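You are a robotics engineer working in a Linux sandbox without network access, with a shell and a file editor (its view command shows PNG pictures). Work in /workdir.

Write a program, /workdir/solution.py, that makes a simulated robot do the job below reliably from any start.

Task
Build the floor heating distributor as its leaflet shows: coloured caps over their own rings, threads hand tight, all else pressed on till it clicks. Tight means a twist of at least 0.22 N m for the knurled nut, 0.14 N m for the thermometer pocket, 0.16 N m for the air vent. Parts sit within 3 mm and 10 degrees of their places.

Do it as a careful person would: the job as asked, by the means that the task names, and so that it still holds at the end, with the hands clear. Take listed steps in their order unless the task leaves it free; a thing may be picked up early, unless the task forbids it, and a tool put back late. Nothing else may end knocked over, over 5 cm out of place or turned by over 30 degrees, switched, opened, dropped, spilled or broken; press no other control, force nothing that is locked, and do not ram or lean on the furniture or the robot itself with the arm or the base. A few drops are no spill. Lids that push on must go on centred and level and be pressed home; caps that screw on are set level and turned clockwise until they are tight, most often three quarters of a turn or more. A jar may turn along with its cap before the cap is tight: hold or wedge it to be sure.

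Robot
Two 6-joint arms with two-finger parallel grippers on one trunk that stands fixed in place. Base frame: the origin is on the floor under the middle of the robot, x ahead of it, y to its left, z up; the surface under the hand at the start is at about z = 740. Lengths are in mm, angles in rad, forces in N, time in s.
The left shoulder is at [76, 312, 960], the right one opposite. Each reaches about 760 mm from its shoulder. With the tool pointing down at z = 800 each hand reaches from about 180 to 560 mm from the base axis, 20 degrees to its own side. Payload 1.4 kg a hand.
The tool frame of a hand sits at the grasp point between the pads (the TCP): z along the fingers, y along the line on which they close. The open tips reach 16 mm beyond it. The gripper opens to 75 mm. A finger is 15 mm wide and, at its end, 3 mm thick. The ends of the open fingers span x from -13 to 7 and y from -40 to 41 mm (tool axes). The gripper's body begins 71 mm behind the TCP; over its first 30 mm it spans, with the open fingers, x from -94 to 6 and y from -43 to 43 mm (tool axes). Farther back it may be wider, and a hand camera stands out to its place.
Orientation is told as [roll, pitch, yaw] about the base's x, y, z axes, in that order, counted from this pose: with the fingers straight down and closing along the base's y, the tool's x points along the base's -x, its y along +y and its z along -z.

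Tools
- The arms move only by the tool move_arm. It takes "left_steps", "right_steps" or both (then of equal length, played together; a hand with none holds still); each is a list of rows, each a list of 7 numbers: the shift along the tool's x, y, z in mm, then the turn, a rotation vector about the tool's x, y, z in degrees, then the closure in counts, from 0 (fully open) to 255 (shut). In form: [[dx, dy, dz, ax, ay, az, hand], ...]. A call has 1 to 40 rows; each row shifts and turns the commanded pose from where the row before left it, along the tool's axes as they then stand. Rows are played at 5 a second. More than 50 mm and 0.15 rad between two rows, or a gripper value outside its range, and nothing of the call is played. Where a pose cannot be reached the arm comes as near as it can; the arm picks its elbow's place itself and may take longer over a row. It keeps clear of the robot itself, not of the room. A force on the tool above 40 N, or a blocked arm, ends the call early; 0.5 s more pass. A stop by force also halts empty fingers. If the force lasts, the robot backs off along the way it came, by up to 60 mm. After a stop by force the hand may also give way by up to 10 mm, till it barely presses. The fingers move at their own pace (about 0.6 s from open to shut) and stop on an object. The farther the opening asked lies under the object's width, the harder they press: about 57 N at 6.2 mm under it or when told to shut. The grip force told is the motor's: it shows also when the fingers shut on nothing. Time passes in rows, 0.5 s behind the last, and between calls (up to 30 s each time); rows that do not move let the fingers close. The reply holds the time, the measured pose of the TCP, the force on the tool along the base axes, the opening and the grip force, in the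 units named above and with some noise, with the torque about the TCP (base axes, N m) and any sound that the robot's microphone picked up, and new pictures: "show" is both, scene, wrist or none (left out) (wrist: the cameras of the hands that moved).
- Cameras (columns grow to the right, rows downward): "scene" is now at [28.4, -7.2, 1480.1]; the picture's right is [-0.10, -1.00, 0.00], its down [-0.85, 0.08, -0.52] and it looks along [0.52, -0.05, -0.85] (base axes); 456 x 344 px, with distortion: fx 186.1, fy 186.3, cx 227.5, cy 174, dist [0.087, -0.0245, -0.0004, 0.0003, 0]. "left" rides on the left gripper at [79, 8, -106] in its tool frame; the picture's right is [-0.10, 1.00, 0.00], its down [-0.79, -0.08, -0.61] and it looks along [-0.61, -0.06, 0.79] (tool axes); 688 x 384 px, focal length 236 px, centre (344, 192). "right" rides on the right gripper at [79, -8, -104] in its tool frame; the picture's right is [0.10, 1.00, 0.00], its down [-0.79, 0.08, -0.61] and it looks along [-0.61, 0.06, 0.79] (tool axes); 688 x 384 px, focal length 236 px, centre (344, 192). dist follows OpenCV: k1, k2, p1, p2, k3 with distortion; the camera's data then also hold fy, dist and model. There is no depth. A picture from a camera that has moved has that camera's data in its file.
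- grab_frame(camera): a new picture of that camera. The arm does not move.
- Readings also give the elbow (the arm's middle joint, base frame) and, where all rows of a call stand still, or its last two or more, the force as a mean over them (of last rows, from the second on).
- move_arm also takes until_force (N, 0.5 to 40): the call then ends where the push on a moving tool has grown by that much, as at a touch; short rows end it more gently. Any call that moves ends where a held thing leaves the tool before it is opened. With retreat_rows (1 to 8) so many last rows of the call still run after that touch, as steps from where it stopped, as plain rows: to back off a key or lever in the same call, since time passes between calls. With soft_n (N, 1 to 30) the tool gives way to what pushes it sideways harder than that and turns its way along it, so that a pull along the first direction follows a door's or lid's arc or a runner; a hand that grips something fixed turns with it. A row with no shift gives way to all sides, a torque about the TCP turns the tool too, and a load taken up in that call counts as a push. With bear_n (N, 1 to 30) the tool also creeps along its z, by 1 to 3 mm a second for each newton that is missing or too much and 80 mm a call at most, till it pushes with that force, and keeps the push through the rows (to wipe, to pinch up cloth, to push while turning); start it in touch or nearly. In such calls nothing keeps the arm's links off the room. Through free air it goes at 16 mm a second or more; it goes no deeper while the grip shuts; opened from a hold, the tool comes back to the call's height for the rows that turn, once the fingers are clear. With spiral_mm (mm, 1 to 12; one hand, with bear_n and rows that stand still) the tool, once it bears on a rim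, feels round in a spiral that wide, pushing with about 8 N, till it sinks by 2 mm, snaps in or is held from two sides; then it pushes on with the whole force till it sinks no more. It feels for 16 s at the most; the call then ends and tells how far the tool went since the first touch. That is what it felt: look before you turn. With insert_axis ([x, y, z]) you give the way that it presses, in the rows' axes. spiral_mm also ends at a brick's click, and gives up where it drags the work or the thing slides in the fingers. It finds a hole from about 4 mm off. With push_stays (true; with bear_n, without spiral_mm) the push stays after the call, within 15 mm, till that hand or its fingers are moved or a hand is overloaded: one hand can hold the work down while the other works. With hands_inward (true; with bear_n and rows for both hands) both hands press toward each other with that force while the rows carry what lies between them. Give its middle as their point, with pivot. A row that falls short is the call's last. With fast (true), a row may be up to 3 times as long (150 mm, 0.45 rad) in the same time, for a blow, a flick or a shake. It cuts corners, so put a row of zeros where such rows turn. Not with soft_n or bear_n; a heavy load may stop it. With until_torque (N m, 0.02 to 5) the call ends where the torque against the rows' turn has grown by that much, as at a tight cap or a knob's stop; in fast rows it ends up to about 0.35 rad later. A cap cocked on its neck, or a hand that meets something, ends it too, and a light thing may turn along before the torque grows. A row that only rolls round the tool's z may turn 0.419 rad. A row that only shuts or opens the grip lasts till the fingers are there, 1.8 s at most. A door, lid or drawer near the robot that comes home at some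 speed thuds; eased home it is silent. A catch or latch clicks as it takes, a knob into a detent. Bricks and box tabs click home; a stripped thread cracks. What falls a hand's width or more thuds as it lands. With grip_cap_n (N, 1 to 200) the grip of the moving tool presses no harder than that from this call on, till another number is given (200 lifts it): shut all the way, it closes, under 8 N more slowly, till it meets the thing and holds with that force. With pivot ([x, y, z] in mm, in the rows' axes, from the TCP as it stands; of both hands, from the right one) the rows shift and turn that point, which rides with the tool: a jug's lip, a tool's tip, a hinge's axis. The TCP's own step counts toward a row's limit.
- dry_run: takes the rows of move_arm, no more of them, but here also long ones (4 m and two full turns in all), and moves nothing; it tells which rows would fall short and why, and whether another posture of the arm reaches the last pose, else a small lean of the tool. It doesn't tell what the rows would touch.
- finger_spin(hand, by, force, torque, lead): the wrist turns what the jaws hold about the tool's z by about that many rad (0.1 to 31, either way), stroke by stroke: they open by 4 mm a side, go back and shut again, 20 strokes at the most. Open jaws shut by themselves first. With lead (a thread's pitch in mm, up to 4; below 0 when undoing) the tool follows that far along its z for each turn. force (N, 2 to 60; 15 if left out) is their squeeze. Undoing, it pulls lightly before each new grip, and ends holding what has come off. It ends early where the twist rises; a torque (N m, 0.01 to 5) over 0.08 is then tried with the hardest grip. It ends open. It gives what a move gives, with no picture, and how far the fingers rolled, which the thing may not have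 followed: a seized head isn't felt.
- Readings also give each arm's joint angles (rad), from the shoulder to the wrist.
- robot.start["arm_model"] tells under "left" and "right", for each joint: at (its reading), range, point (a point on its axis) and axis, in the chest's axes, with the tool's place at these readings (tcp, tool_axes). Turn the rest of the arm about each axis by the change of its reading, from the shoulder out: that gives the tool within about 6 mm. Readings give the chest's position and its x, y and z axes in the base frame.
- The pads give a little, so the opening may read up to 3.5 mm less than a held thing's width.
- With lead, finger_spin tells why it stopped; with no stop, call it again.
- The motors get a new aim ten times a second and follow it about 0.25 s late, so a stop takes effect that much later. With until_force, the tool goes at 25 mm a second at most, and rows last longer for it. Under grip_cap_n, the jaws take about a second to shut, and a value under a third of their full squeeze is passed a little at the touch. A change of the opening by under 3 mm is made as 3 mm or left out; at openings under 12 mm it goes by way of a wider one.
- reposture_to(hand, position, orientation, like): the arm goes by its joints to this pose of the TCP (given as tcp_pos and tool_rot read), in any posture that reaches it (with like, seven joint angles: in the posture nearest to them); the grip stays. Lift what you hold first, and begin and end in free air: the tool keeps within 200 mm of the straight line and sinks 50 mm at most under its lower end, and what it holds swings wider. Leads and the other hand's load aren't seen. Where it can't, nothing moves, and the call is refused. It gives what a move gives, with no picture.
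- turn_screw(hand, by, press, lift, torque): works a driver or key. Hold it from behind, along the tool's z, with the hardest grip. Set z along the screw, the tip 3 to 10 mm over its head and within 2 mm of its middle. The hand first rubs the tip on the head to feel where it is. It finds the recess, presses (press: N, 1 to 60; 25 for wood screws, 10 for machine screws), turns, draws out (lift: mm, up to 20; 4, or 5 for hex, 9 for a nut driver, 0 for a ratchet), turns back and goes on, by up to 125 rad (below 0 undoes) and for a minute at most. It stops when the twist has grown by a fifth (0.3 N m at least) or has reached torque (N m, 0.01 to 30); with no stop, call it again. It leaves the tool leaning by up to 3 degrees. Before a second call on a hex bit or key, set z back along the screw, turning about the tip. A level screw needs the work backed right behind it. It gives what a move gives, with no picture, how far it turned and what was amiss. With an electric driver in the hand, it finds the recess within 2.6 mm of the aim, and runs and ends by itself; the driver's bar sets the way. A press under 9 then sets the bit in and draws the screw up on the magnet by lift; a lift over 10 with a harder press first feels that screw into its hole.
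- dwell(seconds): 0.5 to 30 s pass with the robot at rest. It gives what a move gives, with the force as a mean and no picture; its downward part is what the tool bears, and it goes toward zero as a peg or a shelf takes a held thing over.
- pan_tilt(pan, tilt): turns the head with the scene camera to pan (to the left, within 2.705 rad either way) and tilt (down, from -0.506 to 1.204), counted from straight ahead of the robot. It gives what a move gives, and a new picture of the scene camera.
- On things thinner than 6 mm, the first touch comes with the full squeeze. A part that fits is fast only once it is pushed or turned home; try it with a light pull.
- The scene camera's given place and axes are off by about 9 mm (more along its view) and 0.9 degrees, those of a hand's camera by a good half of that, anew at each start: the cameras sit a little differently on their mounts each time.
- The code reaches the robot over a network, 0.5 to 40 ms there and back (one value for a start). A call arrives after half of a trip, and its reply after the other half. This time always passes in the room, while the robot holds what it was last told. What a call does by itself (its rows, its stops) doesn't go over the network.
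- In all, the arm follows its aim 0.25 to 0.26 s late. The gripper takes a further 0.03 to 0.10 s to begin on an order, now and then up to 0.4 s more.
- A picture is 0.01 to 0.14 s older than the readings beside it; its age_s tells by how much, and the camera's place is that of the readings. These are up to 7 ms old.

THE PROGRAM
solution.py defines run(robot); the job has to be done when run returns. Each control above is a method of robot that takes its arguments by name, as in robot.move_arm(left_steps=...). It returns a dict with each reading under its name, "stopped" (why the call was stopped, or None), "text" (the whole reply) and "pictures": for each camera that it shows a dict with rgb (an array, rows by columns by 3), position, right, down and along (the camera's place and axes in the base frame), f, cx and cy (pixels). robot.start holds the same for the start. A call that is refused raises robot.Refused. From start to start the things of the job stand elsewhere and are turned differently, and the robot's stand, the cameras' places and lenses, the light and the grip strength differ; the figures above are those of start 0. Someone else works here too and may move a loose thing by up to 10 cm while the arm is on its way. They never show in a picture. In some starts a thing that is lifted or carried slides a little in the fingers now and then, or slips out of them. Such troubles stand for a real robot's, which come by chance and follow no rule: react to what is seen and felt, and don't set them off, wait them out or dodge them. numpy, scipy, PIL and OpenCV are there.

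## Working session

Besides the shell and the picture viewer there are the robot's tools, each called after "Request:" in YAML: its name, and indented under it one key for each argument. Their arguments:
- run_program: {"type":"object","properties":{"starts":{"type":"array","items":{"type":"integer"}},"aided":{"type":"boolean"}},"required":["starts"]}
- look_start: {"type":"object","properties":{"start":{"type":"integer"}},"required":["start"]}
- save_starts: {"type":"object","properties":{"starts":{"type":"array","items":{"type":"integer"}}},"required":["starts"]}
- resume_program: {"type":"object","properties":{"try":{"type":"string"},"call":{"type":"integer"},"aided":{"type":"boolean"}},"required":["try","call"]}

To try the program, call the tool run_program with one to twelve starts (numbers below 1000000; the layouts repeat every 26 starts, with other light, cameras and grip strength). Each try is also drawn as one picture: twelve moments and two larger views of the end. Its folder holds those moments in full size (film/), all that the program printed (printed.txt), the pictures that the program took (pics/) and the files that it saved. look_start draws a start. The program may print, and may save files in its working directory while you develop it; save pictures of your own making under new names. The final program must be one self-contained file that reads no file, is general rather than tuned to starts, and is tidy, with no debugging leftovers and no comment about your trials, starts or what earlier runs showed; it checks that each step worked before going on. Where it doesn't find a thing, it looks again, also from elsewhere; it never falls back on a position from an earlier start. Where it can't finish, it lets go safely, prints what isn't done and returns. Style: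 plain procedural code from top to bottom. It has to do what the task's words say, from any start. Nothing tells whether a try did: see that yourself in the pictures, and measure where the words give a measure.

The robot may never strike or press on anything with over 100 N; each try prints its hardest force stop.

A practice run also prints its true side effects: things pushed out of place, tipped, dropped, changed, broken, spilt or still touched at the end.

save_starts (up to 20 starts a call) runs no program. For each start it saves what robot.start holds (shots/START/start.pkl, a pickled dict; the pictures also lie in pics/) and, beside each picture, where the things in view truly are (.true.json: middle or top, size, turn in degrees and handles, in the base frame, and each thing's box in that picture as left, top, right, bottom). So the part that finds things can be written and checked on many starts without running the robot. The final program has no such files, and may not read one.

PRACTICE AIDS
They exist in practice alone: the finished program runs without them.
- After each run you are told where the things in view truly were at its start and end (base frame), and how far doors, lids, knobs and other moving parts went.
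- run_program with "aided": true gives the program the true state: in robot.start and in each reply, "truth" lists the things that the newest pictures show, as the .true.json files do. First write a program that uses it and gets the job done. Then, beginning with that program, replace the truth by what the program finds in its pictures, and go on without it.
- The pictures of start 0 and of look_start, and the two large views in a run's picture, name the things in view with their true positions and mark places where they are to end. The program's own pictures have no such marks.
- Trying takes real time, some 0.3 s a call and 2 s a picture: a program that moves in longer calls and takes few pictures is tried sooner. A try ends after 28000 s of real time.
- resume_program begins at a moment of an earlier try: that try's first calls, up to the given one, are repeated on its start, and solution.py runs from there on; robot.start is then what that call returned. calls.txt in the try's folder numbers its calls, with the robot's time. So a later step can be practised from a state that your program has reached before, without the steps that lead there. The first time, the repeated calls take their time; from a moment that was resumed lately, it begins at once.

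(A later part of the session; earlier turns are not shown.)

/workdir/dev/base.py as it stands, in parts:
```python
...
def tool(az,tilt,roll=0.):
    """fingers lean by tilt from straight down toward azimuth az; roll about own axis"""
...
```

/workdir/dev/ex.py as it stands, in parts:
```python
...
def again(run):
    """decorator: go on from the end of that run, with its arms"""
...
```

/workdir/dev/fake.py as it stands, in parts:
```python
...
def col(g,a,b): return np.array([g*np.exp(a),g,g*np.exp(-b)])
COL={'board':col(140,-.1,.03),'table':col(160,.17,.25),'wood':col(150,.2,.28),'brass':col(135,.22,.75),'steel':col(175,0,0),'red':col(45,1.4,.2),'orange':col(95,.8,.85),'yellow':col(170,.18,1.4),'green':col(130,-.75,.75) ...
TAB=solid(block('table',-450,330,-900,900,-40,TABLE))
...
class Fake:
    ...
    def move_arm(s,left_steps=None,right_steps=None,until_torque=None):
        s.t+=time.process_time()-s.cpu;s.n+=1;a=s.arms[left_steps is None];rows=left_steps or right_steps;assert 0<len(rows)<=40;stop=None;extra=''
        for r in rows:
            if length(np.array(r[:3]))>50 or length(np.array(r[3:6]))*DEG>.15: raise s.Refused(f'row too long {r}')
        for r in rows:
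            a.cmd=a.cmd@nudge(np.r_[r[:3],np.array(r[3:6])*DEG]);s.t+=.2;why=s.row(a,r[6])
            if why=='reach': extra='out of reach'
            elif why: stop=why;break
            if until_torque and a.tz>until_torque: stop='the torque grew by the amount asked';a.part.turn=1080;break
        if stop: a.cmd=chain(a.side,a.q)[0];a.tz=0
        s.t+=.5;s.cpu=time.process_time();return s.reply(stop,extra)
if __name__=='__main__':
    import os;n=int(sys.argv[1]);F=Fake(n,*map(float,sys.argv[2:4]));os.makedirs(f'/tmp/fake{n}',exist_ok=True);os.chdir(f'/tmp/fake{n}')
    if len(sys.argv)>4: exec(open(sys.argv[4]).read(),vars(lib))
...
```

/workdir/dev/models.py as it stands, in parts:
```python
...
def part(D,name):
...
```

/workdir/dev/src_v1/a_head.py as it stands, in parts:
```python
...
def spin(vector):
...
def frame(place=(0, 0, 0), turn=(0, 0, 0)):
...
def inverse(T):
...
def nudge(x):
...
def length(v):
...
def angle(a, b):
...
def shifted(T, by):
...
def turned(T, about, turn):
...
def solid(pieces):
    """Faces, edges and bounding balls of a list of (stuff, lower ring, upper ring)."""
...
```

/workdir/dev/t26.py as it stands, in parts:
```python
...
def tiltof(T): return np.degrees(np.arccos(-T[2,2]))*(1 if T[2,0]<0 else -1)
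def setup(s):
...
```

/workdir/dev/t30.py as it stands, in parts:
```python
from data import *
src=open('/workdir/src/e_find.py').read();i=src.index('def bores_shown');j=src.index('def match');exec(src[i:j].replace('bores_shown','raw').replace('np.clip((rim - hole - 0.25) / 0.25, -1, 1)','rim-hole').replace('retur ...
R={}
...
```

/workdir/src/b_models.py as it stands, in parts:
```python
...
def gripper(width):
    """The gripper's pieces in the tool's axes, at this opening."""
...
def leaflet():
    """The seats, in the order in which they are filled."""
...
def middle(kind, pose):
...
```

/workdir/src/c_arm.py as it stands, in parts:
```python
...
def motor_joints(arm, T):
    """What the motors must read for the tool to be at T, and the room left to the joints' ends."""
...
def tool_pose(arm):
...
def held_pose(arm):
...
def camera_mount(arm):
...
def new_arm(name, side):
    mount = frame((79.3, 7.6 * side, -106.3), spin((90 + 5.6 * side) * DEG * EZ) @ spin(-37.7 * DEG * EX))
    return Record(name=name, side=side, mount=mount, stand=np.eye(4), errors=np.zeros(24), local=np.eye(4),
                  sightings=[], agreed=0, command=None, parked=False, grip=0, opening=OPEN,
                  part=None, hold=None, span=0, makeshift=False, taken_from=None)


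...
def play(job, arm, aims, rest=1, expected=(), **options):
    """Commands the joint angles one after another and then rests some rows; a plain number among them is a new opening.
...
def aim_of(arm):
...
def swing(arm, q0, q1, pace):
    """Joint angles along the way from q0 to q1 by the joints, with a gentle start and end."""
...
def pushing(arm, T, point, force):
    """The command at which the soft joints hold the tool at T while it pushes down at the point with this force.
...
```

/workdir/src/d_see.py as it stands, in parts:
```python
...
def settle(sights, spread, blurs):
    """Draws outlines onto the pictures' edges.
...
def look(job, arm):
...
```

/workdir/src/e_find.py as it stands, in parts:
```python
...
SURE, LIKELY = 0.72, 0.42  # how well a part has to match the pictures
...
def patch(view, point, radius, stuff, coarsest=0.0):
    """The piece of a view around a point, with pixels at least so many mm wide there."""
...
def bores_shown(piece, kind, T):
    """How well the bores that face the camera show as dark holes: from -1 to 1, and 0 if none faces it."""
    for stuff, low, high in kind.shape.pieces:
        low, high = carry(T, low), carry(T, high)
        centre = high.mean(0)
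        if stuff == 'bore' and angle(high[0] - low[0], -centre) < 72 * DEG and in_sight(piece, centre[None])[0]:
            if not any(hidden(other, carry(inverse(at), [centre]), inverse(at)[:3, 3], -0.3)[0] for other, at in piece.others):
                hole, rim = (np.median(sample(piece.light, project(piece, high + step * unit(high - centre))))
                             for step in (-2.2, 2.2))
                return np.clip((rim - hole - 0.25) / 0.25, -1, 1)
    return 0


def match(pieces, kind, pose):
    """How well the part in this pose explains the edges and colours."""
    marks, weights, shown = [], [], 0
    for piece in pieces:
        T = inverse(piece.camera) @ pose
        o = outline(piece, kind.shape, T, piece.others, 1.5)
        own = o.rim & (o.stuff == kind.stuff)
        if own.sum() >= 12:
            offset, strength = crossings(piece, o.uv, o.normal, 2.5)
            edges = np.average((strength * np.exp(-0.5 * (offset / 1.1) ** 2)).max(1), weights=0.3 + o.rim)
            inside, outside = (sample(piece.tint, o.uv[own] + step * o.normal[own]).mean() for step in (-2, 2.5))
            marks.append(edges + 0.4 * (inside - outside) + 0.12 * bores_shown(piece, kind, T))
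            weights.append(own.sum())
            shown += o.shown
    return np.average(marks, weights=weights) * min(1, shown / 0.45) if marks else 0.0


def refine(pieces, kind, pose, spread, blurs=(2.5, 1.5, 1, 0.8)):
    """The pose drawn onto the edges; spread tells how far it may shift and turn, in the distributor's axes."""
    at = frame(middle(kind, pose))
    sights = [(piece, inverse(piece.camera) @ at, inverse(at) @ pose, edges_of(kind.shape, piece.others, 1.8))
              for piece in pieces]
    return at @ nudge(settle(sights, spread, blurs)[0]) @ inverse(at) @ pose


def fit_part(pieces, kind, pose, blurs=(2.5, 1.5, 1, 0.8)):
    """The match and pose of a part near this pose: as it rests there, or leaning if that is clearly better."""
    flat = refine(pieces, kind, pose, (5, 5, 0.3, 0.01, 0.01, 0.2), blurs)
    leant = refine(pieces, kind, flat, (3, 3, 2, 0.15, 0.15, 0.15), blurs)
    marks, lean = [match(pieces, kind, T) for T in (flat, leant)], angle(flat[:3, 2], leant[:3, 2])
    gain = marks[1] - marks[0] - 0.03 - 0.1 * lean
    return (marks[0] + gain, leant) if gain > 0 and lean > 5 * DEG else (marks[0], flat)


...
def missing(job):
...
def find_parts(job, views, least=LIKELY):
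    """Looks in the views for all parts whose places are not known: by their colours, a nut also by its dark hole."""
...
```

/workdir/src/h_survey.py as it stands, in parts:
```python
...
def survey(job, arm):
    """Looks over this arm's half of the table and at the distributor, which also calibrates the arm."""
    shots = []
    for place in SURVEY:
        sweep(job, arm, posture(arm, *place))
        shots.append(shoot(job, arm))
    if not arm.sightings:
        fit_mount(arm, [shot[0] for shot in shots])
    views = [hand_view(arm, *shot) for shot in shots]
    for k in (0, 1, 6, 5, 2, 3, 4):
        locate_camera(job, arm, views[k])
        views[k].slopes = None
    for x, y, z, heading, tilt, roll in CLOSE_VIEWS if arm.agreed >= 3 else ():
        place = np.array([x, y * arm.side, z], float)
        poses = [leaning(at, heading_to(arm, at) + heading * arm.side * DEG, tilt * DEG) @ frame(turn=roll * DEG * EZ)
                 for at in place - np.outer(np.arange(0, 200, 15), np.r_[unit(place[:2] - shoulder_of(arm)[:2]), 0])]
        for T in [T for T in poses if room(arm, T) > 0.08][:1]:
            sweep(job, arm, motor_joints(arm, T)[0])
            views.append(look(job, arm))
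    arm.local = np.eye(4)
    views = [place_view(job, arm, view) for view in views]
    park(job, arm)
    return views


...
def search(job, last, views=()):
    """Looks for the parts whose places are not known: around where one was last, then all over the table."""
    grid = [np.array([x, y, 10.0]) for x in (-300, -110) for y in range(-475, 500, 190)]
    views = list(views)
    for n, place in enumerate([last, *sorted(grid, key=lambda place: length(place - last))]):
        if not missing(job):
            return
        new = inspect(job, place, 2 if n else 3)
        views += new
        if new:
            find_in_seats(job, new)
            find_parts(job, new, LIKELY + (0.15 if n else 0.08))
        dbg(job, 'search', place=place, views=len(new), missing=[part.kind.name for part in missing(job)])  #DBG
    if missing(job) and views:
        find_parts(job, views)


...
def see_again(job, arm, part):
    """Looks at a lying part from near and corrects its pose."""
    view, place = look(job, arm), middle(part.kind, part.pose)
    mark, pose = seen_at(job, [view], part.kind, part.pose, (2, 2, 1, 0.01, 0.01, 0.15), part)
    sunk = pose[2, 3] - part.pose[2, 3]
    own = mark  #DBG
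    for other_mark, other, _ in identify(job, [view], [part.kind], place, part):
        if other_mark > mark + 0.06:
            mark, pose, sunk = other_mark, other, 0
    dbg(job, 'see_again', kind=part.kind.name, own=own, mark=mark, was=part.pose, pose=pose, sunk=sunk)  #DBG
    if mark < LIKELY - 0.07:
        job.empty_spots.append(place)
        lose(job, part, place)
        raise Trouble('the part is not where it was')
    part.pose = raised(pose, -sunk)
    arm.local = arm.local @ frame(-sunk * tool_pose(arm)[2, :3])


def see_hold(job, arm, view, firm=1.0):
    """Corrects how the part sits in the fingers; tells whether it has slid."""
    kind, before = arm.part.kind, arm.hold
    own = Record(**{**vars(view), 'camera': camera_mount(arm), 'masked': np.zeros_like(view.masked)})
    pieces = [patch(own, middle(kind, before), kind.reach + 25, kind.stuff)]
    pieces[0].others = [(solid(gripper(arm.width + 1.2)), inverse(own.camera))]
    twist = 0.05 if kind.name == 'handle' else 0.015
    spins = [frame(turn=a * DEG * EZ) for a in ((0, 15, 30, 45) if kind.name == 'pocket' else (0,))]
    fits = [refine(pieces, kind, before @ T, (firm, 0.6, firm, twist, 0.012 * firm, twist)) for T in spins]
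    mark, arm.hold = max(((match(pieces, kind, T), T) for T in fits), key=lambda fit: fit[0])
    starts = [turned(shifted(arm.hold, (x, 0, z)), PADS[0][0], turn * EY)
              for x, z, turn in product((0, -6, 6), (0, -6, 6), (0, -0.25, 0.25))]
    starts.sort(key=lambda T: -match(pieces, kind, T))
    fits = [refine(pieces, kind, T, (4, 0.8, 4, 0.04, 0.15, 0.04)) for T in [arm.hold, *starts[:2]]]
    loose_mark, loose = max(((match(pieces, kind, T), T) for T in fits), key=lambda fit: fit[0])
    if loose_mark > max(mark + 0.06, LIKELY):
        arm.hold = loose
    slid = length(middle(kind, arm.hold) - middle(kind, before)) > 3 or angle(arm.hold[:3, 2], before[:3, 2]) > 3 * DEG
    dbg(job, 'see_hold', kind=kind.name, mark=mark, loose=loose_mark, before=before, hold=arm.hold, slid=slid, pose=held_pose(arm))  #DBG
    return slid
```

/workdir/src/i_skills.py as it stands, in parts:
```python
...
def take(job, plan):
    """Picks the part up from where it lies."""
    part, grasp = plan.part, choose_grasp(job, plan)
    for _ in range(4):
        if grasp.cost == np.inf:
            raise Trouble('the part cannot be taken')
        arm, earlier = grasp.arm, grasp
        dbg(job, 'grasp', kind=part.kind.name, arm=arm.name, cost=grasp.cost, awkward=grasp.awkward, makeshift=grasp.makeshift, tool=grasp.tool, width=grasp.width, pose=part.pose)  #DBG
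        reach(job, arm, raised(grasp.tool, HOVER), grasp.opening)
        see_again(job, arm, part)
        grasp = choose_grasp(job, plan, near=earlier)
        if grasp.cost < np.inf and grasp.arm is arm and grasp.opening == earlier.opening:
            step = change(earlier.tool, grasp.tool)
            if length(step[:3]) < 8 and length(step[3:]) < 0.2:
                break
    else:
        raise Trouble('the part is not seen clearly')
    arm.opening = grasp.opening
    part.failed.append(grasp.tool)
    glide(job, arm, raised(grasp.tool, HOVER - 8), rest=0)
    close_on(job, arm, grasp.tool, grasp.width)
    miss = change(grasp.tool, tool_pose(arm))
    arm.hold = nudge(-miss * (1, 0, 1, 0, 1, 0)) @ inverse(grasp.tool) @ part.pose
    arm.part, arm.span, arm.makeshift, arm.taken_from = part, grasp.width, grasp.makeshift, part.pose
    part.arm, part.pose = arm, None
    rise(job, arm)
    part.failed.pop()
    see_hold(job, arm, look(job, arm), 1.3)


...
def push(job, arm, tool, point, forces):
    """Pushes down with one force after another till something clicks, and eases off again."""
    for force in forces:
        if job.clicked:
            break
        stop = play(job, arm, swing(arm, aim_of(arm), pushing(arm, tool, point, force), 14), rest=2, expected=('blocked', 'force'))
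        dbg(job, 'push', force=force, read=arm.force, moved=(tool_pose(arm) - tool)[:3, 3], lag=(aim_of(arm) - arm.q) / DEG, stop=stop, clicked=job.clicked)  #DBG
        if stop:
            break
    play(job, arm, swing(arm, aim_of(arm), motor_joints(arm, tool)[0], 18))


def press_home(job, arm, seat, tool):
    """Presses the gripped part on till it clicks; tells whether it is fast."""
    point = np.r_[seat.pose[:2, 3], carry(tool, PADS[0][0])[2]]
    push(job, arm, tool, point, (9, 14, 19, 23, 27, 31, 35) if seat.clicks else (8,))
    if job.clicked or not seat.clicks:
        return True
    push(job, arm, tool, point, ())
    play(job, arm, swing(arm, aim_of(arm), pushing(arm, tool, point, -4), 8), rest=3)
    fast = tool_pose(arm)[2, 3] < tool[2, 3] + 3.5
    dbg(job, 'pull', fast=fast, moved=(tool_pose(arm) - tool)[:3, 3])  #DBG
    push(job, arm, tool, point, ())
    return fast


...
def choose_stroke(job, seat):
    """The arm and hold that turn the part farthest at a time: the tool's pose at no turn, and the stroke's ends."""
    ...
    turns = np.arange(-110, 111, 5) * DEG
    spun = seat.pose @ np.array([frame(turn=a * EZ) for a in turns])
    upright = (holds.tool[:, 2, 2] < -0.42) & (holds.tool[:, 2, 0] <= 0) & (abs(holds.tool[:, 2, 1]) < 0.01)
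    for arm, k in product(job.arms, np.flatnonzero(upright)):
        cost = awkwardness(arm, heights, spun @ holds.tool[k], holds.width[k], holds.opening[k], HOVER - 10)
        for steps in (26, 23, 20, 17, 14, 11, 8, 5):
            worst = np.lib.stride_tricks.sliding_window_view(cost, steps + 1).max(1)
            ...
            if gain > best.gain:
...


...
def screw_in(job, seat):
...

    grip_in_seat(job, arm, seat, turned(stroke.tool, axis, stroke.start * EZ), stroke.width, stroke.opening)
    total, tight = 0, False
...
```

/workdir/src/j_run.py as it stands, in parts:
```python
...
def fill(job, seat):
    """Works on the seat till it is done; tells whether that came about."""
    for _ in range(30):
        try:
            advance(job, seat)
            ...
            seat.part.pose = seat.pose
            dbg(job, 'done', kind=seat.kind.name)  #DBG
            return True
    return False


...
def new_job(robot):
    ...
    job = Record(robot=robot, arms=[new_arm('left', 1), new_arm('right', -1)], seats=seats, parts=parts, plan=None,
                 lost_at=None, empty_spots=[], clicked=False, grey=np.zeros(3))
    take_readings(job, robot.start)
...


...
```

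```bash
cd /workdir && python3 - <<'E'
def sub(f,a,b,n=1):
    s=open('src/'+f).read();assert s.count(a)>=1,(f,a);open('src/'+f,'w').write(s.replace(a,b))
sub('e_find.py','np.clip((rim - hole - 0.25) / 0.25, -1, 1)',"np.clip(5 * (rim - hole - (0.55 if kind.stuff == 'black' else 0.2)), -1, 1)")
sub('e_find.py','0.12 * bores_shown','0.14 * bores_shown')
sub('e_find.py','''def refine(pieces, kind, pose, spread, blurs=(2.5, 1.5, 1, 0.8)):
    """The pose drawn onto the edges; spread tells how far it may shift and turn, in the distributor's axes."""
    at = frame(middle(kind, pose))
''','''def refine(pieces, kind, pose, spread, axes=np.eye(3)):
    """The pose drawn onto the edges; spread tells how far it may shift along these axes and turn about them."""
    at = frame(middle(kind, pose), axes)
''')
sub('e_find.py','settle(sights, spread, blurs)[0]','settle(sights, spread, (2.5, 1.5, 1, 0.8))[0]')
sub('e_find.py','def fit_part(pieces, kind, pose, blurs=(2.5, 1.5, 1, 0.8)):','def fit_part(pieces, kind, pose):')
sub('e_find.py','0.01, 0.01, 0.2), blurs)','0.01, 0.01, 0.2))')
sub('e_find.py','0.15, 0.15, 0.15), blurs)','0.15, 0.15, 0.15))')
sub('h_survey.py','(2, 2, 1, 0.01, 0.01, 0.15), part)','(2, 2, 0.6, 0.01, 0.01, 0.15), part)')
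sub('h_survey.py','''    own = mark  #DBG
''','''    own = mark  #DBG
    steep = angle(view.camera[:3, 3] - place, EZ) < 68 * DEG
''')
sub('h_survey.py','if other_mark > mark + 0.06:','if other_mark > mark + (0.06 if steep else 0.14):')
s=open('src/h_survey.py').read();i=s.index('def see_hold')
s=s[:i]+'''def see_hold(job, arm, view):
    """Corrects how the part sits in the fingers; tells whether it has slid.

    The picture tells little along the line of sight, so there the part stays where it was grasped, unless it has sagged."""
    kind, before = arm.part.kind, arm.hold
    own = Record(**{**vars(view), 'camera': camera_mount(arm), 'masked': np.zeros_like(view.masked)})
    pieces = [patch(own, middle(kind, before), kind.reach + 25, kind.stuff)]
    pieces[0].others = [(solid(gripper(arm.width + 1.2)), inverse(own.camera))]
    sight, down = (spin(np.arctan2(way[0], way[2]) * EY) for way in (middle(kind, before) - own.camera[:3, 3], -tool_pose(arm)[2]))
    twist = 0.05 if kind.name == 'handle' else 0.015
    spins = [frame(turn=a * DEG * EZ) for a in ((0, 15, 30, 45) if kind.name == 'pocket' else (0,))]
    fits = [refine(pieces, kind, arm.grasped @ T, (1.5, 0.6, 0.5, twist, 0.015, twist), sight) for T in spins]
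    mark, arm.hold = max(((match(pieces, kind, T), T) for T in fits), key=lambda fit: fit[0])
    starts = [turned(shifted(arm.hold, down @ (x, 0, z)), PADS[0][0], turn * EY)
              for x, z, turn in product((0, -5, 5), (0, -4, 5, 10), (0, -0.25, 0.25))]
    starts.sort(key=lambda T: -match(pieces, kind, T))
    fits = [refine(pieces, kind, T, (1.5, 0.8, 4, 0.04, 0.15, 0.04), down) for T in [arm.hold, before, *starts[:2]]]
    loose_mark, loose = max(((match(pieces, kind, T), T) for T in fits), key=lambda fit: fit[0])
    if loose_mark > max(mark + 0.06, LIKELY):
        arm.hold = arm.grasped = loose
    slid = length(middle(kind, arm.hold) - middle(kind, before)) > 3 or angle(arm.hold[:3, 2], before[:3, 2]) > 3 * DEG
    dbg(job, 'see_hold', kind=kind.name, mark=mark, loose=loose_mark, before=before, hold=arm.hold, slid=slid, pose=held_pose(arm))  #DBG
    return slid
'''
open('src/h_survey.py','w').write(s)
sub('i_skills.py','    arm.hold = nudge(-miss','    arm.hold = arm.grasped = nudge(-miss')
sub('i_skills.py','look(job, arm), 1.3)','look(job, arm))')
sub('c_arm.py','part=None, hold=None, span=0','part=None, hold=None, grasped=None, span=0')
sub('i_skills.py','upright = (holds.tool[:, 2, 2] < -0.42)','upright = (holds.tool[:, 2, 2] < -0.25)')
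sub('i_skills.py','holds.width[k], holds.opening[k], HOVER - 10)\n        for steps in (26,','holds.width[k], holds.opening[k], 10)\n        for steps in (32, 29, 26,')
sub('i_skills.py','turned(stroke.tool, axis, stroke.start * EZ), stroke.width','turned(stroke.tool, axis, (stroke.start + stroke.end) / 2 * EZ), stroke.width')
E
cd dev && cat > t31.py <<'E'
from t26 import *
for s in (0,3,5,1,4,19,2,18,16):
    job,off=setup(s);line=''
    for seat in leaflet():
        p=next(p for p in job.parts if p.kind is seat.kind and not p.seat);p.seat=seat;seat.part=p;p.pose=seat.pose
        if seat.twist:
            k=choose_stroke(job,seat);line+=f' | {seat.kind.name[:2]} {k.arm.name[0]}{tiltof(k.tool):.0f} {(k.start-k.end)/DEG:.0f} g{k.gain:.1f}'
    print(s,off,line)
E
python3 t31.py
```

```text
0 (690, -65)  | nu l60 60 g-0.7 | nu r66 30 g-1.1 | nu r60 45 g-0.7 | nu r66 75 g-0.2 | po l60 60 g-0.2 | ve r72 75 g0.0
3 (690, -115)  | nu l66 45 g-1.1 | nu r66 45 g-0.7 | nu r66 60 g-0.4 | nu r66 75 g-0.2 | po l60 45 g-1.2 | ve r66 60 g-0.0
5 (690, -15)  | nu l72 90 g-0.1 | nu l72 30 g-1.1 | nu r66 45 g-0.8 | nu r66 75 g-0.2 | po l54 60 g-0.2 | ve r72 75 g0.1
1 (640, -15)  | nu l60 90 g0.0 | nu l72 45 g-0.7 | nu r66 60 g-0.5 | nu r48 90 g-0.1 | po l36 60 g-0.1 | ve r51 75 g0.2
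4 (640, 85)  | nu l54 90 g0.0 | nu l42 75 g-0.4 | nu l54 45 g-0.7 | nu r66 75 g-0.2 | po l36 60 g-0.0 | ve r72 90 g0.3
19 (np.float64(640.0), np.float64(-115.0))  | nu l66 75 g-0.2 | nu r66 60 g-0.4 | nu r54 60 g-0.4 | nu r48 90 g0.0 | po l51 60 g-0.1 | ve r66 75 g0.2
2 (590, 35)  | nu l42 105 g0.2 | nu l36 90 g-0.0 | nu l42 90 g-0.2 | nu r60 105 g0.2 | po l24 60 g0.1 | ve r54 90 g0.4
18 (np.float64(590.0), np.float64(85.0))  | nu l36 120 g0.3 | nu l36 120 g0.2 | nu l42 105 g-0.0 | nu r66 105 g0.0 | po l24 60 g0.1 | ve r60 90 g0.4
16 (np.float64(590.0), np.float64(-65.0))  | nu l51 105 g0.2 | nu r42 90 g-0.2 | nu r36 105 g0.1 | nu r36 120 g0.3 | po l30 60 g0.1 | ve r54 90 g0.4
```

```bash
cd /workdir/dev && sed -i 's/for steps in (32, 29, 26, 23, 20, 17, 14, 11, 8, 5):/for steps in range(32, 4, -1):/' ../src/i_skills.py && grep -n "for steps" ../src/i_skills.py && (OMP_NUM_THREADS=1 python3 fake.py 3 & OMP_NUM_THREADS=1 python3 fake.py 12 0.004 0.15; wait) ; python3 summ.py /tmp/fake3/out.txt /tmp/fake12/out.txt; tail -3 /tmp/fake3/out.txt /tmp/fake12/out.txt
```

```text
237:        for steps in range(32, 4, -1):
fake3  in65x4 in67s1 in74s1 in93s1x4 nu229 nu192 nu169 nu156 re58s1 ye72s1 gr37 bl31 po356s5x14 ve196s1 di77s1 ti40 ha65s1 END 2048.8 real 90 cpu 90
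      #819 the part does not go in
      #823 a pose was out of reach
      While lifting the left hand: a pose was out of reach.
      #825 a pose was out of reach
      While lifting the left hand: a pose was out of reach.
      #827 a pose was out of reach
      FAKE: hand touches table [-251.  252.   13.] call 711
fake12  in42 in48 in56x4 in99s1 nu184s1 nu233 nu196 nu187 re41 ye55s1 gr37 bl45 po195s1 ve158 di39 END 3280.2 real 188 cpu 187
      FAKE: shove insert
      #74 the part is not where it was
      FAKE: slide
      FAKE: shove insert
      FAKE: shove blue
      #156 the part is not where it was
      FAKE: drop
      #298 the held thing left the tool
      #483 the part is not where it was
      FAKE: slide
      FAKE: slide
      FAKE: hand touches brass [ -19. -161.  106.] call 741tail: option used in invalid context -- 3
```

```bash
cd /workdir/dev && grep -n "" /tmp/fake3/out.txt | sed -n '20,45p' | cut -c1-220; grep -B14 -A22 "#819 trouble" /tmp/fake3/out.txt | cut -c1-220
```

```text
20:  64.7 #48 grasp kind=insert arm=left cost=0.38 awkward=0.08 makeshift=False tool=[-190.3  410.    33. ]t120h-2 width=13.20 pose=[-182.2  409.8   -8.6]t0h-8
21:  81.1 #50 see_again kind=insert own=0.74 mark=0.74 was=[-182.2  409.8   -8.6]t0h-8 pose=[-184.8  410.4   -7.4]t1h-13 sunk=1.23 TRUE-EST=[ 1.8 -0.  -0.6] t0 y0
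22:  85.4 #54 close_on miss=[ 1.19 -0.36 -0.59 -0.    0.   -0.  ]
23:  88.1 #57 see_hold kind=insert mark=0.67 loose=0.70 slid=False pose=[-184.1  410.7   32.1]t0h149 d=[0.55 0.59 0.04] a=0.4 TRUE-EST=[ 2.1 -0.1 -0.1] t0 y0
24:  88.1 #57 deliver seat=0.35 place=inf
25:  88.1 #57 put_in kind=insert arm=left tool=[-8.5 96.3 87.2]t121h-25
26:  92.9 #59 see_hold kind=insert mark=0.74 loose=0.74 slid=False pose=[-1.6 92.  84.8]t0h-46 d=[-0.14 -0.07 -0.02] a=0.3 TRUE-EST=[ 1.6 -0.9  0.1] t0 y0
27:  95.9 #62 aimed along=-1 across=0 mouth=[ 0.  93.  69.7] foot=[-1.06 92.52 73.55]
28:  97.6 #63 feel height=63.70 foot=[ 2.28 -1.42 68.94] force=[0.66 0.51 0.69]
29:  99.6 #66 see_hold kind=insert mark=0.71 loose=0.72 slid=False pose=[-0.5 91.8 80.6]t0h132 d=[-0.05 -0.01 -0.  ] a=0.1 TRUE-EST=[ 1.6 -0.8  0.1] t0 y0
30: 102.6 #69 aimed along=-1 across=0 mouth=[ 0.  93.  69.7] foot=[-1.22 92.16 73.51]
31: 104.3 #70 feel height=63.70 foot=[ 2.2 -1.8 69. ] force=[-1.51 -0.22  1.54]
32: 106.3 #73 see_hold kind=insert mark=0.71 loose=0.72 slid=False pose=[-0.5 91.9 80.6]t0h136 d=[-0.01 -0.01 -0.04] a=0.1 TRUE-EST=[ 1.6 -0.9  0.1] t0 y0
33: 109.3 #76 aimed along=0.80 across=0 mouth=[ 0.  93.  69.7] foot=[-0.09 91.65 72.63]
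34: 111.1 #77 feel height=63.70 foot=[ 3.76 -2.52 68.93] force=[-0.44 -1.29  0.27]
35: 113.3 #80 see_hold kind=insert mark=0.70 loose=0.71 slid=False pose=[-0.6 91.8 80.6]t0h117 d=[ 0.01  0.   -0.04] a=0.0 TRUE-EST=[ 1.7 -0.9  0.1] t0 y0
36: 116.3 #83 aimed along=-2.60 across=0 mouth=[ 0.  93.  69.7] foot=[-2.63 92.76 73.51]
37: 118.0 #84 feel height=63.70 foot=[-1.8   0.85 64.73] force=[ 0.5  -1.28  1.78]
38: 119.5 #85 feel height=57.70 foot=[-1.79  0.87 58.73] force=[ 2.03 -0.7   1.2 ]
39: 121.0 #86 feel height=51.70 foot=[-1.88  0.8  52.63] force=[ 0.67 -1.13  2.28]
40: 122.5 #87 feel height=45.70 foot=[-1.89  0.85 46.62] force=[ 2.8  -1.26  1.51]
41: 123.6 #88 feel height=43.70 foot=[-1.86  0.84 45.53] force=[-1.32 -0.4   3.63]
42: 125.7 #89 push force=8 read=[-3.81  1.17 12.1 ] moved=[-7.09  3.32 -2.2 ] lag=[-0.04  2.05  0.29  7.15 -0.25  0.21] stop=None clicked=False
43: 130.1 #93 check_seat kind=insert mark=0.60 off=[-1.07  0.6   0.34  0.    0.01 -0.08] TRUE-EST=[0. 0. 0.] t0 y0
44: 130.1 #93 done kind=insert
45: 130.1 #93 grasp kind=insert arm=left cost=1.28 awkward=0.01 makeshift=False tool=[-194.9  462.6   38.3]t180h-87 width=13.20 pose=[-193.9  462.4   -8.7]t0h93
1404.9 #789 feel height=49.40 foot=[-1.86 -1.18 54.7 ] force=[ 3.14 -3.44  0.54]
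1407.5 #792 see_hold kind=pocket mark=0.82 loose=0.80 slid=False pose=[ -6.1 156.7  65.1]t0h-175 d=[-0.   -0.    0.01] a=0.0 TRUE-EST=[ 0.5 -1.  -0.1] t1 y0
1411.3 #795 aimed along=2.40 across=0 mouth=[  0.  155.   55.4] foot=[ -7.22 155.86  56.24]
1414.6 #796 feel height=49.40 foot=[-1.77 -2.44 54.65] force=[ 0.66 -1.24  2.08]
1417.6 #799 see_hold kind=pocket mark=0.82 loose=0.80 slid=False pose=[ -5.9 156.9  65.3]t0h-178 d=[-0. -0. -0.] a=0.0 TRUE-EST=[ 0.6 -1.  -0.1] t1 y0
1420.7 #802 aimed along=-4.20 across=0 mouth=[  0.  155.   55.4] foot=[ -6.33 160.09  56.72]
1422.6 #803 feel height=49.40 foot=[-0.79  2.14 54.71] force=[-0.26 -0.53  2.15]
1425.0 #806 see_hold kind=pocket mark=0.82 loose=0.80 slid=False pose=[ -5.3 158.7  65.3]t0h-164 d=[ 0.    0.   -0.01] a=0.0 TRUE-EST=[ 0.6 -1.1 -0.2] t1 y0
1428.8 #809 aimed along=0.80 across=1.20 mouth=[  0.  155.   55.4] foot=[ -6.71 157.9   56.3 ]
1432.0 #810 feel height=49.40 foot=[-1.24 -0.58 54.8 ] force=[-1.16  0.74  0.83]
1435.0 #813 see_hold kind=pocket mark=0.82 loose=0.80 slid=False pose=[ -5.8 157.2  65.1]t0h-159 d=[-0.   -0.01  0.  ] a=0.0 TRUE-EST=[ 0.6 -1.1 -0.2] t1 y0
1438.6 #816 aimed along=0.80 across=-1.20 mouth=[  0.  155.   55.4] foot=[ -7.43 155.98  56.47]
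1441.3 #817 feel height=49.40 foot=[-1.85 -2.41 54.77] force=[ 1.02 -1.1   2.41]
pocket: the part does not go in.
1444.1 #819 trouble text=the part does not go in
1445.0 #820 deliver seat=inf place=1.47
1445.0 #820 set_down kind=pocket pose=[-276.3  167.7   -3.9]t75h45
1453.1 #822 see_hold kind=pocket mark=0.75 loose=0.74 slid=False pose=[-276.3  167.7   22.6]t75h45 d=[ 0.01 -0.07 -0.05] a=0.3 TRUE-EST=[ 0.1  0.1 -1.3] t74 y0
pocket: a pose was out of reach.
1456.2 #823 trouble text=a pose was out of reach
While lifting the left hand: a pose was out of reach.
1457.1 #824 deliver seat=inf place=1.40
1457.1 #824 set_down kind=pocket pose=[-276.3  167.7   -3.9]t75h45
pocket: a pose was out of reach.
1460.1 #825 trouble text=a pose was out of reach
While lifting the left hand: a pose was out of reach.
1461.0 #826 deliver seat=inf place=1.39
1461.0 #826 set_down kind=pocket pose=[-276.3  221.7   -3.9]t75h45
pocket: a pose was out of reach.
1462.8 #827 trouble text=a pose was out of reach
1464.3 #828 deliver seat=inf place=1.39
1464.3 #828 set_down kind=pocket pose=[-276.3  221.7   -3.9]t75h45
1465.8 #830 see_hold kind=pocket mark=0.75 loose=0.74 slid=False pose=[-275.1  222.4   22.4]t75h45 d=[0.   0.06 0.  ] a=0.3 TRUE-EST=[ 0.1  0.1 -1.3] t74 y0
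FAKE: hand touches table [-251.  252.   13.] call 711
1473.8 #836 see_again kind=pocket own=0.72 mark=0.72 was=[-276.4  219.9   -3.9]t75h45 pose=[-276.   219.3   -3.2]t76h47 sunk=0.74 TRUE-EST=[ 0.5 -0.4 -0.5] t75 y0
1473.8 #836 grasp kind=pocket arm=left cost=0.49 awkward=0.03 makeshift=False tool=[-248.9  248.3   14.3]t158h-131 width=24.00 pose=[-276.   219.3   -3.9]t76h47
1476.4 #838 see_again kind=pocket own=0.74 mark=0.74 was=[-276.   219.3   -3.9]t76h47 pose=[-275.9  219.2   -3.4]t76h45 sunk=0.55 TRUE-EST=[-0.1  0.2 -0.3] t75 y0
```

```bash
cd /workdir/dev && grep -A70 "done kind=dial" /tmp/fake12/out.txt | cut -c1-220; tail -n 4 /tmp/fake12/out.txt | cut -c1-200
```

```text
1677.6 #857 done kind=dial
1677.6 #857 grasp kind=tip arm=right cost=0.80 awkward=0.18 makeshift=False tool=[-196.1 -191.1    9.4]t144h22 width=16.60 pose=[-190.4 -188.8   -7.8]t0h62
1688.9 #860 see_again kind=tip own=0.90 mark=0.90 was=[-190.4 -188.8   -7.8]t0h62 pose=[-189.7 -189.5   -7.7]t0h99 sunk=0.10 TRUE-EST=[-1.3 -0.6 -0.8] t180 y0
1693.2 #864 close_on miss=[ 0.07  0.71 -0.1  -0.01  0.   -0.  ]
1695.9 #867 see_hold kind=tip mark=0.70 loose=0.65 slid=False pose=[-190.7 -189.1   30.5]t0h131 d=[-0.3   0.12 -0.17] a=0.3 TRUE-EST=[-1.5 -0.7 -0.9] t180 y0
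1695.9 #867 deliver seat=0.66 place=inf
1695.9 #867 put_in kind=tip arm=right tool=[  -5.9 -157.3  117.9]t144h20
1700.5 #869 see_hold kind=tip mark=0.67 loose=0.67 slid=False pose=[  -2.2 -155.   122.3]t0h2 d=[-0.01 -0.03 -0.  ] a=0.0 TRUE-EST=[-1.5 -0.7 -0.9] t180 y0
1700.5 #869 axis_of kind=vent mark=0.98 pose=[  -0.1 -155.    45.4]t0h-118 TRUE-EST=[ 0.1  0.  -0.1] t0 y0
1703.5 #872 aimed along=-1 across=0 mouth=[  -0.09 -155.04  111.3 ] foot=[  -1.06 -155.19  114.64]
1705.3 #873 feel height=105.30 foot=[ -1.    -0.34 105.65] force=[0.21 0.72 1.79]
1706.6 #874 feel height=100.00 foot=[ -1.02  -0.28 100.26] force=[ 1.46 -2.58 -0.42]
FAKE: hand touches brass [ -19. -161.  106.] call 741
1708.3 #875 push force=9 read=[0.75 0.13 1.23] moved=[-27.33  -8.73 -22.86] lag=[-0.02  0.21 -0.15  0.55  0.02 -0.29] stop=None clicked=False
1709.8 #876 push force=14 read=[-1.    0.38  2.36] moved=[-44.03 -14.02 -34.61] lag=[-0.    0.25 -0.24  0.65  0.15 -0.28] stop=None clicked=False
1711.3 #877 push force=19 read=[ 2.08 -3.15  3.19] moved=[-61.2  -19.47 -44.84] lag=[-0.01  0.24 -0.21  0.62  0.23 -0.29] stop=None clicked=False
1712.8 #878 push force=23 read=[ 1.18 -1.39 -0.8 ] moved=[-75.16 -23.97 -52.01] lag=[ 0.01  0.23 -0.21  0.62  0.33 -0.25] stop=None clicked=False
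1714.3 #879 push force=27 read=[ 0.53  1.93 -1.98] moved=[-89.24 -28.43 -58.21] lag=[ 0.01  0.21 -0.18  0.6   0.44 -0.22] stop=None clicked=False
1715.6 #880 push force=31 read=[ 0.38 -0.37  0.06] moved=[-91.6  -29.14 -62.76] lag=[ 0.    0.25 -0.23  0.64  0.52 -0.25] stop=None clicked=False
1716.9 #881 push force=35 read=[-0.09  0.08  1.42] moved=[-93.67 -30.15 -67.32] lag=[-0.    0.21 -0.17  0.58  0.49 -0.28] stop=None clicked=False
FAKE: hand touches brass [ -14. -160.  108.] call 748
1722.4 #884 pull fast=False moved=[9.17 2.97 8.35]
FAKE: set down badly tip 179.12408315727237 -45.19129687767371
1726.4 #888 check_seat kind=tip mark=0.06 off=[ 1.38 -4.12  2.79  0.01  0.    0.05] TRUE-EST=[ -0.3  -0.3 -45.4] t180 y0
1732.1 #892 check_seat kind=tip mark=0.11 off=[-0.35 -3.62 -4.58  0.   -0.   -0.12] TRUE-EST=[ -0.3  -0.3 -45.4] t180 y0
tip: the part is not in its seat.
1732.1 #892 trouble text=the part is not in its seat
1742.9 #900 search place=[   0. -155.   10.] views=3 missing=['tip']
1750.9 #904 search place=[-110.  -95.   10.] views=2 missing=['tip']
1758.2 #908 search place=[-110. -285.   10.] views=2 missing=['tip']
1767.0 #910 travel arm=left goal=[-169.3   79.3  133.2]t171h20 miss=[ 3.87  1.26  0.2  -0.    0.01  0.01] rows=18 legs=1
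1771.0 #913 search place=[-110.   95.   10.] views=2 missing=['tip']
1783.0 #918 search place=[-300.  -95.   10.] views=2 missing=['tip']
1789.7 #922 search place=[-300. -285.   10.] views=2 missing=['tip']
1796.8 #926 search place=[-110. -475.   10.] views=2 missing=['tip']
1807.0 #931 search place=[-300.   95.   10.] views=2 missing=['tip']
1816.0 #936 search place=[-300. -475.   10.] views=2 missing=['tip']
1825.9 #941 search place=[-110.  285.   10.] views=2 missing=['tip']
1831.8 #945 search place=[-300.  285.   10.] views=2 missing=['tip']
1839.1 #949 search place=[-110.  475.   10.] views=2 missing=['tip']
1845.3 #953 search place=[-300.  475.   10.] views=2 missing=['tip']
tip: the part is not found.
1845.3 #953 trouble text=the part is not found
1863.0 #962 search place=[-150. -155.  101.] views=3 missing=['tip']
1870.0 #966 search place=[-110.  -95.   10.] views=2 missing=['tip']
1877.3 #970 search place=[-110. -285.   10.] views=2 missing=['tip']
1884.0 #974 search place=[-300.  -95.   10.] views=2 missing=['tip']
1890.7 #978 search place=[-300. -285.   10.] views=2 missing=['tip']
1902.3 #983 search place=[-110.   95.   10.] views=2 missing=['tip']
1908.0 #987 search place=[-300.   95.   10.] views=2 missing=['tip']
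1918.8 #992 search place=[-110. -475.   10.] views=2 missing=['tip']
1924.5 #996 search place=[-300. -475.   10.] views=2 missing=['tip']
1934.3 #1001 search place=[-110.  285.   10.] views=2 missing=['tip']
1940.2 #1005 search place=[-300.  285.   10.] views=2 missing=['tip']
1947.5 #1009 search place=[-110.  475.   10.] views=2 missing=['tip']
1953.7 #1013 search place=[-300.  475.   10.] views=2 missing=['tip']
tip: the part is not found.
1953.7 #1013 trouble text=the part is not found
1971.4 #1022 search place=[-150. -155.  101.] views=3 missing=['tip']
1978.4 #1026 search place=[-110.  -95.   10.] views=2 missing=['tip']
1985.7 #1030 search place=[-110. -285.   10.] views=2 missing=['tip']
1992.4 #1034 search place=[-300.  -95.   10.] views=2 missing=['tip']
1999.1 #1038 search place=[-300. -285.   10.] views=2 missing=['tip']
2010.7 #1043 search place=[-110.   95.   10.] views=2 missing=['tip']
2016.4 #1047 search place=[-300.   95.   10.] views=2 missing=['tip']
2027.2 #1052 search place=[-110. -475.   10.] views=2 missing=['tip']
2033.0 #1056 search place=[-300. -475.   10.] views=2 missing=['tip']
2042.8 #1061 search place=[-110.  285.   10.] views=2 missing=['tip']
2048.7 #1065 search place=[-300.  285.   10.] views=2 missing=['tip']
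2056.1 #1069 search place=[-110.  475.   10.] views=2 missing=['tip']
2062.2 #1073 search place=[-300.  475.   10.] views=2 missing=['tip']
3273.1 #1733 trouble text=the part is not found
Not done: tip, handle.
END 3280.2 real 188 cpu 187
[('insert', 0), ('insert', 0), ('insert', 0), ('insert', 0), ('nut', np.float64(0.34)), ('nut', np.float64(0.31)), ('nut', np.float64(0.32)), ('nut', np.float64(0.32)), ('red', True), ('yellow', True)
```

```bash
cd /workdir && python3 - <<'E'
def sub(f,a,b,n=1):
    s=open('src/'+f).read();assert s.count(a)>=1,(f,a);open('src/'+f,'w').write(s.replace(a,b))
sub('h_survey.py','def see_hold(job, arm, view):','def see_hold(job, arm, view, spins=(0,)):')
sub('h_survey.py','''    spins = [frame(turn=a * DEG * EZ) for a in ((0, 15, 30, 45) if kind.name == 'pocket' else (0,))]
    fits = [refine(pieces, kind, arm.grasped @ T, (1.5, 0.6, 0.5, twist, 0.015, twist), sight) for T in spins]
    mark, arm.hold = max(((match(pieces, kind, T), T) for T in fits), key=lambda fit: fit[0])
''','''    starts = [arm.grasped @ frame(turn=a * DEG * EZ) for a in spins]
    fits = [(refine(pieces, kind, T, (1.5, 0.6, 0.5, twist, 0.015, twist), sight), T) for T in starts]
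    mark, arm.hold, arm.grasped = max(((match(pieces, kind, T), T, start) for T, start in fits), key=lambda fit: fit[0])
''')
sub('i_skills.py','''    part.failed.pop()
    see_hold(job, arm, look(job, arm))''','''    part.failed.pop()
    see_hold(job, arm, look(job, arm), (0, 15, 30, -15) if part.kind.name == 'pocket' else (0,))''')
sub('i_skills.py','''    for force in forces:
        if job.clicked:
            break
        stop = play(job, arm, swing(arm, aim_of(arm), pushing(arm, tool, point, force), 14), rest=2, expected=('blocked', 'force'))
''','''    free = motor_joints(arm, tool)[0]
    for force in forces:
        aim = pushing(arm, tool, point, force)
        stop = play(job, arm, swing(arm, aim_of(arm), aim, 14), rest=2, expected=('blocked', 'force'))
''')
sub('i_skills.py','''        if stop:
            break
    play(job, arm, swing(arm, aim_of(arm), motor_joints(arm, tool)[0], 18))
''','''        gave_way = length(arm.q - free) > 0.02 + 0.6 * length(aim - free)
        if stop or gave_way or job.clicked:
            break
    play(job, arm, swing(arm, aim_of(arm), free, 18))
    return gave_way
''')
sub('i_skills.py','''    """Pushes down with one force after another till something clicks, and eases off again."""''','''    """Pushes down with one force after another till something clicks, and eases off; tells whether the part gave way."""''')
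sub('i_skills.py','''    push(job, arm, tool, point, (9, 14, 19, 23, 27, 31, 35) if seat.clicks else (8,))
    if job.clicked or not seat.clicks:
        return True
    push(job, arm, tool, point, ())
    play(job, arm, swing(arm, aim_of(arm), pushing(arm, tool, point, -4), 8), rest=3)
    fast = tool_pose(arm)[2, 3] < tool[2, 3] + 3.5
    dbg(job, 'pull', fast=fast, moved=(tool_pose(arm) - tool)[:3, 3])  #DBG
    push(job, arm, tool, point, ())
    return fast
''','''    if push(job, arm, tool, point, (5, 10, 15, 19, 23, 27, 31, 35) if seat.clicks else (6,)):
        return False
    return job.clicked or not seat.clicks or not push(job, arm, tool, point, (-4,))
''')
sub('j_run.py','''    for _ in range(30):
        try:''','''    job.searches = 0
    for _ in range(30):
        try:''')
sub('j_run.py','''            dbg(job, 'done', kind=seat.kind.name)  #DBG
            return True
    return False''','''            dbg(job, 'done', kind=seat.kind.name)  #DBG
        if seat.done or job.searches >= 3:
            break
    return seat.done''')
sub('j_run.py','lost_at=None, empty_spots','lost_at=None, searches=0, empty_spots')
sub('h_survey.py','''    if missing(job) and views:
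        find_parts(job, views)''','''    job.searches += 1
    if missing(job) and views:
        find_parts(job, views)''')
E
sed -i "s/'black':col(25,0,0),'bore':col(15,0,0)/'black':col(45,0,0),'bore':col(3,0,0)/" dev/fake.py; grep -n "getcwd\|START" dev/ex.py | head; cd dev;  (OMP_NUM_THREADS=1 python3 fake.py 3 & OMP_NUM_THREADS=1 python3 fake.py 12 0.004 0.15; wait) ; python3 summ.py /tmp/fake3/out.txt /tmp/fake12/out.txt
```

```text
fake3  in67x4 in88s1x4 in72s1 in93s1x4 nu231 nu193 nu170 nu157 re60s1 ye75s1 gr36 bl33 po220s1x4 ve193s1 di77s1 ti40 ha67s1 END 1942.5 real 95 cpu 93
fake12  in42 in34 in33 in44 nu181s1 nu191 nu212 nu173s1 re43 ye32 gr38 bl109s1 po228s1 ve180x4 di40 ti266s1 ha125s1 END 2042.4 real 105 cpu 102
      FAKE: shove pocket
      FAKE: shove nut
      #314 the part is not where it was
      FAKE: shove handle
      FAKE: drop
      #573 the held thing left the tool
      #628 the part is not where it was
      FAKE: slide
      FAKE: slide
      #874 the part is not seen clearly
      #884 the part is not seen clearly
      #894 the part is not seen clearly
```

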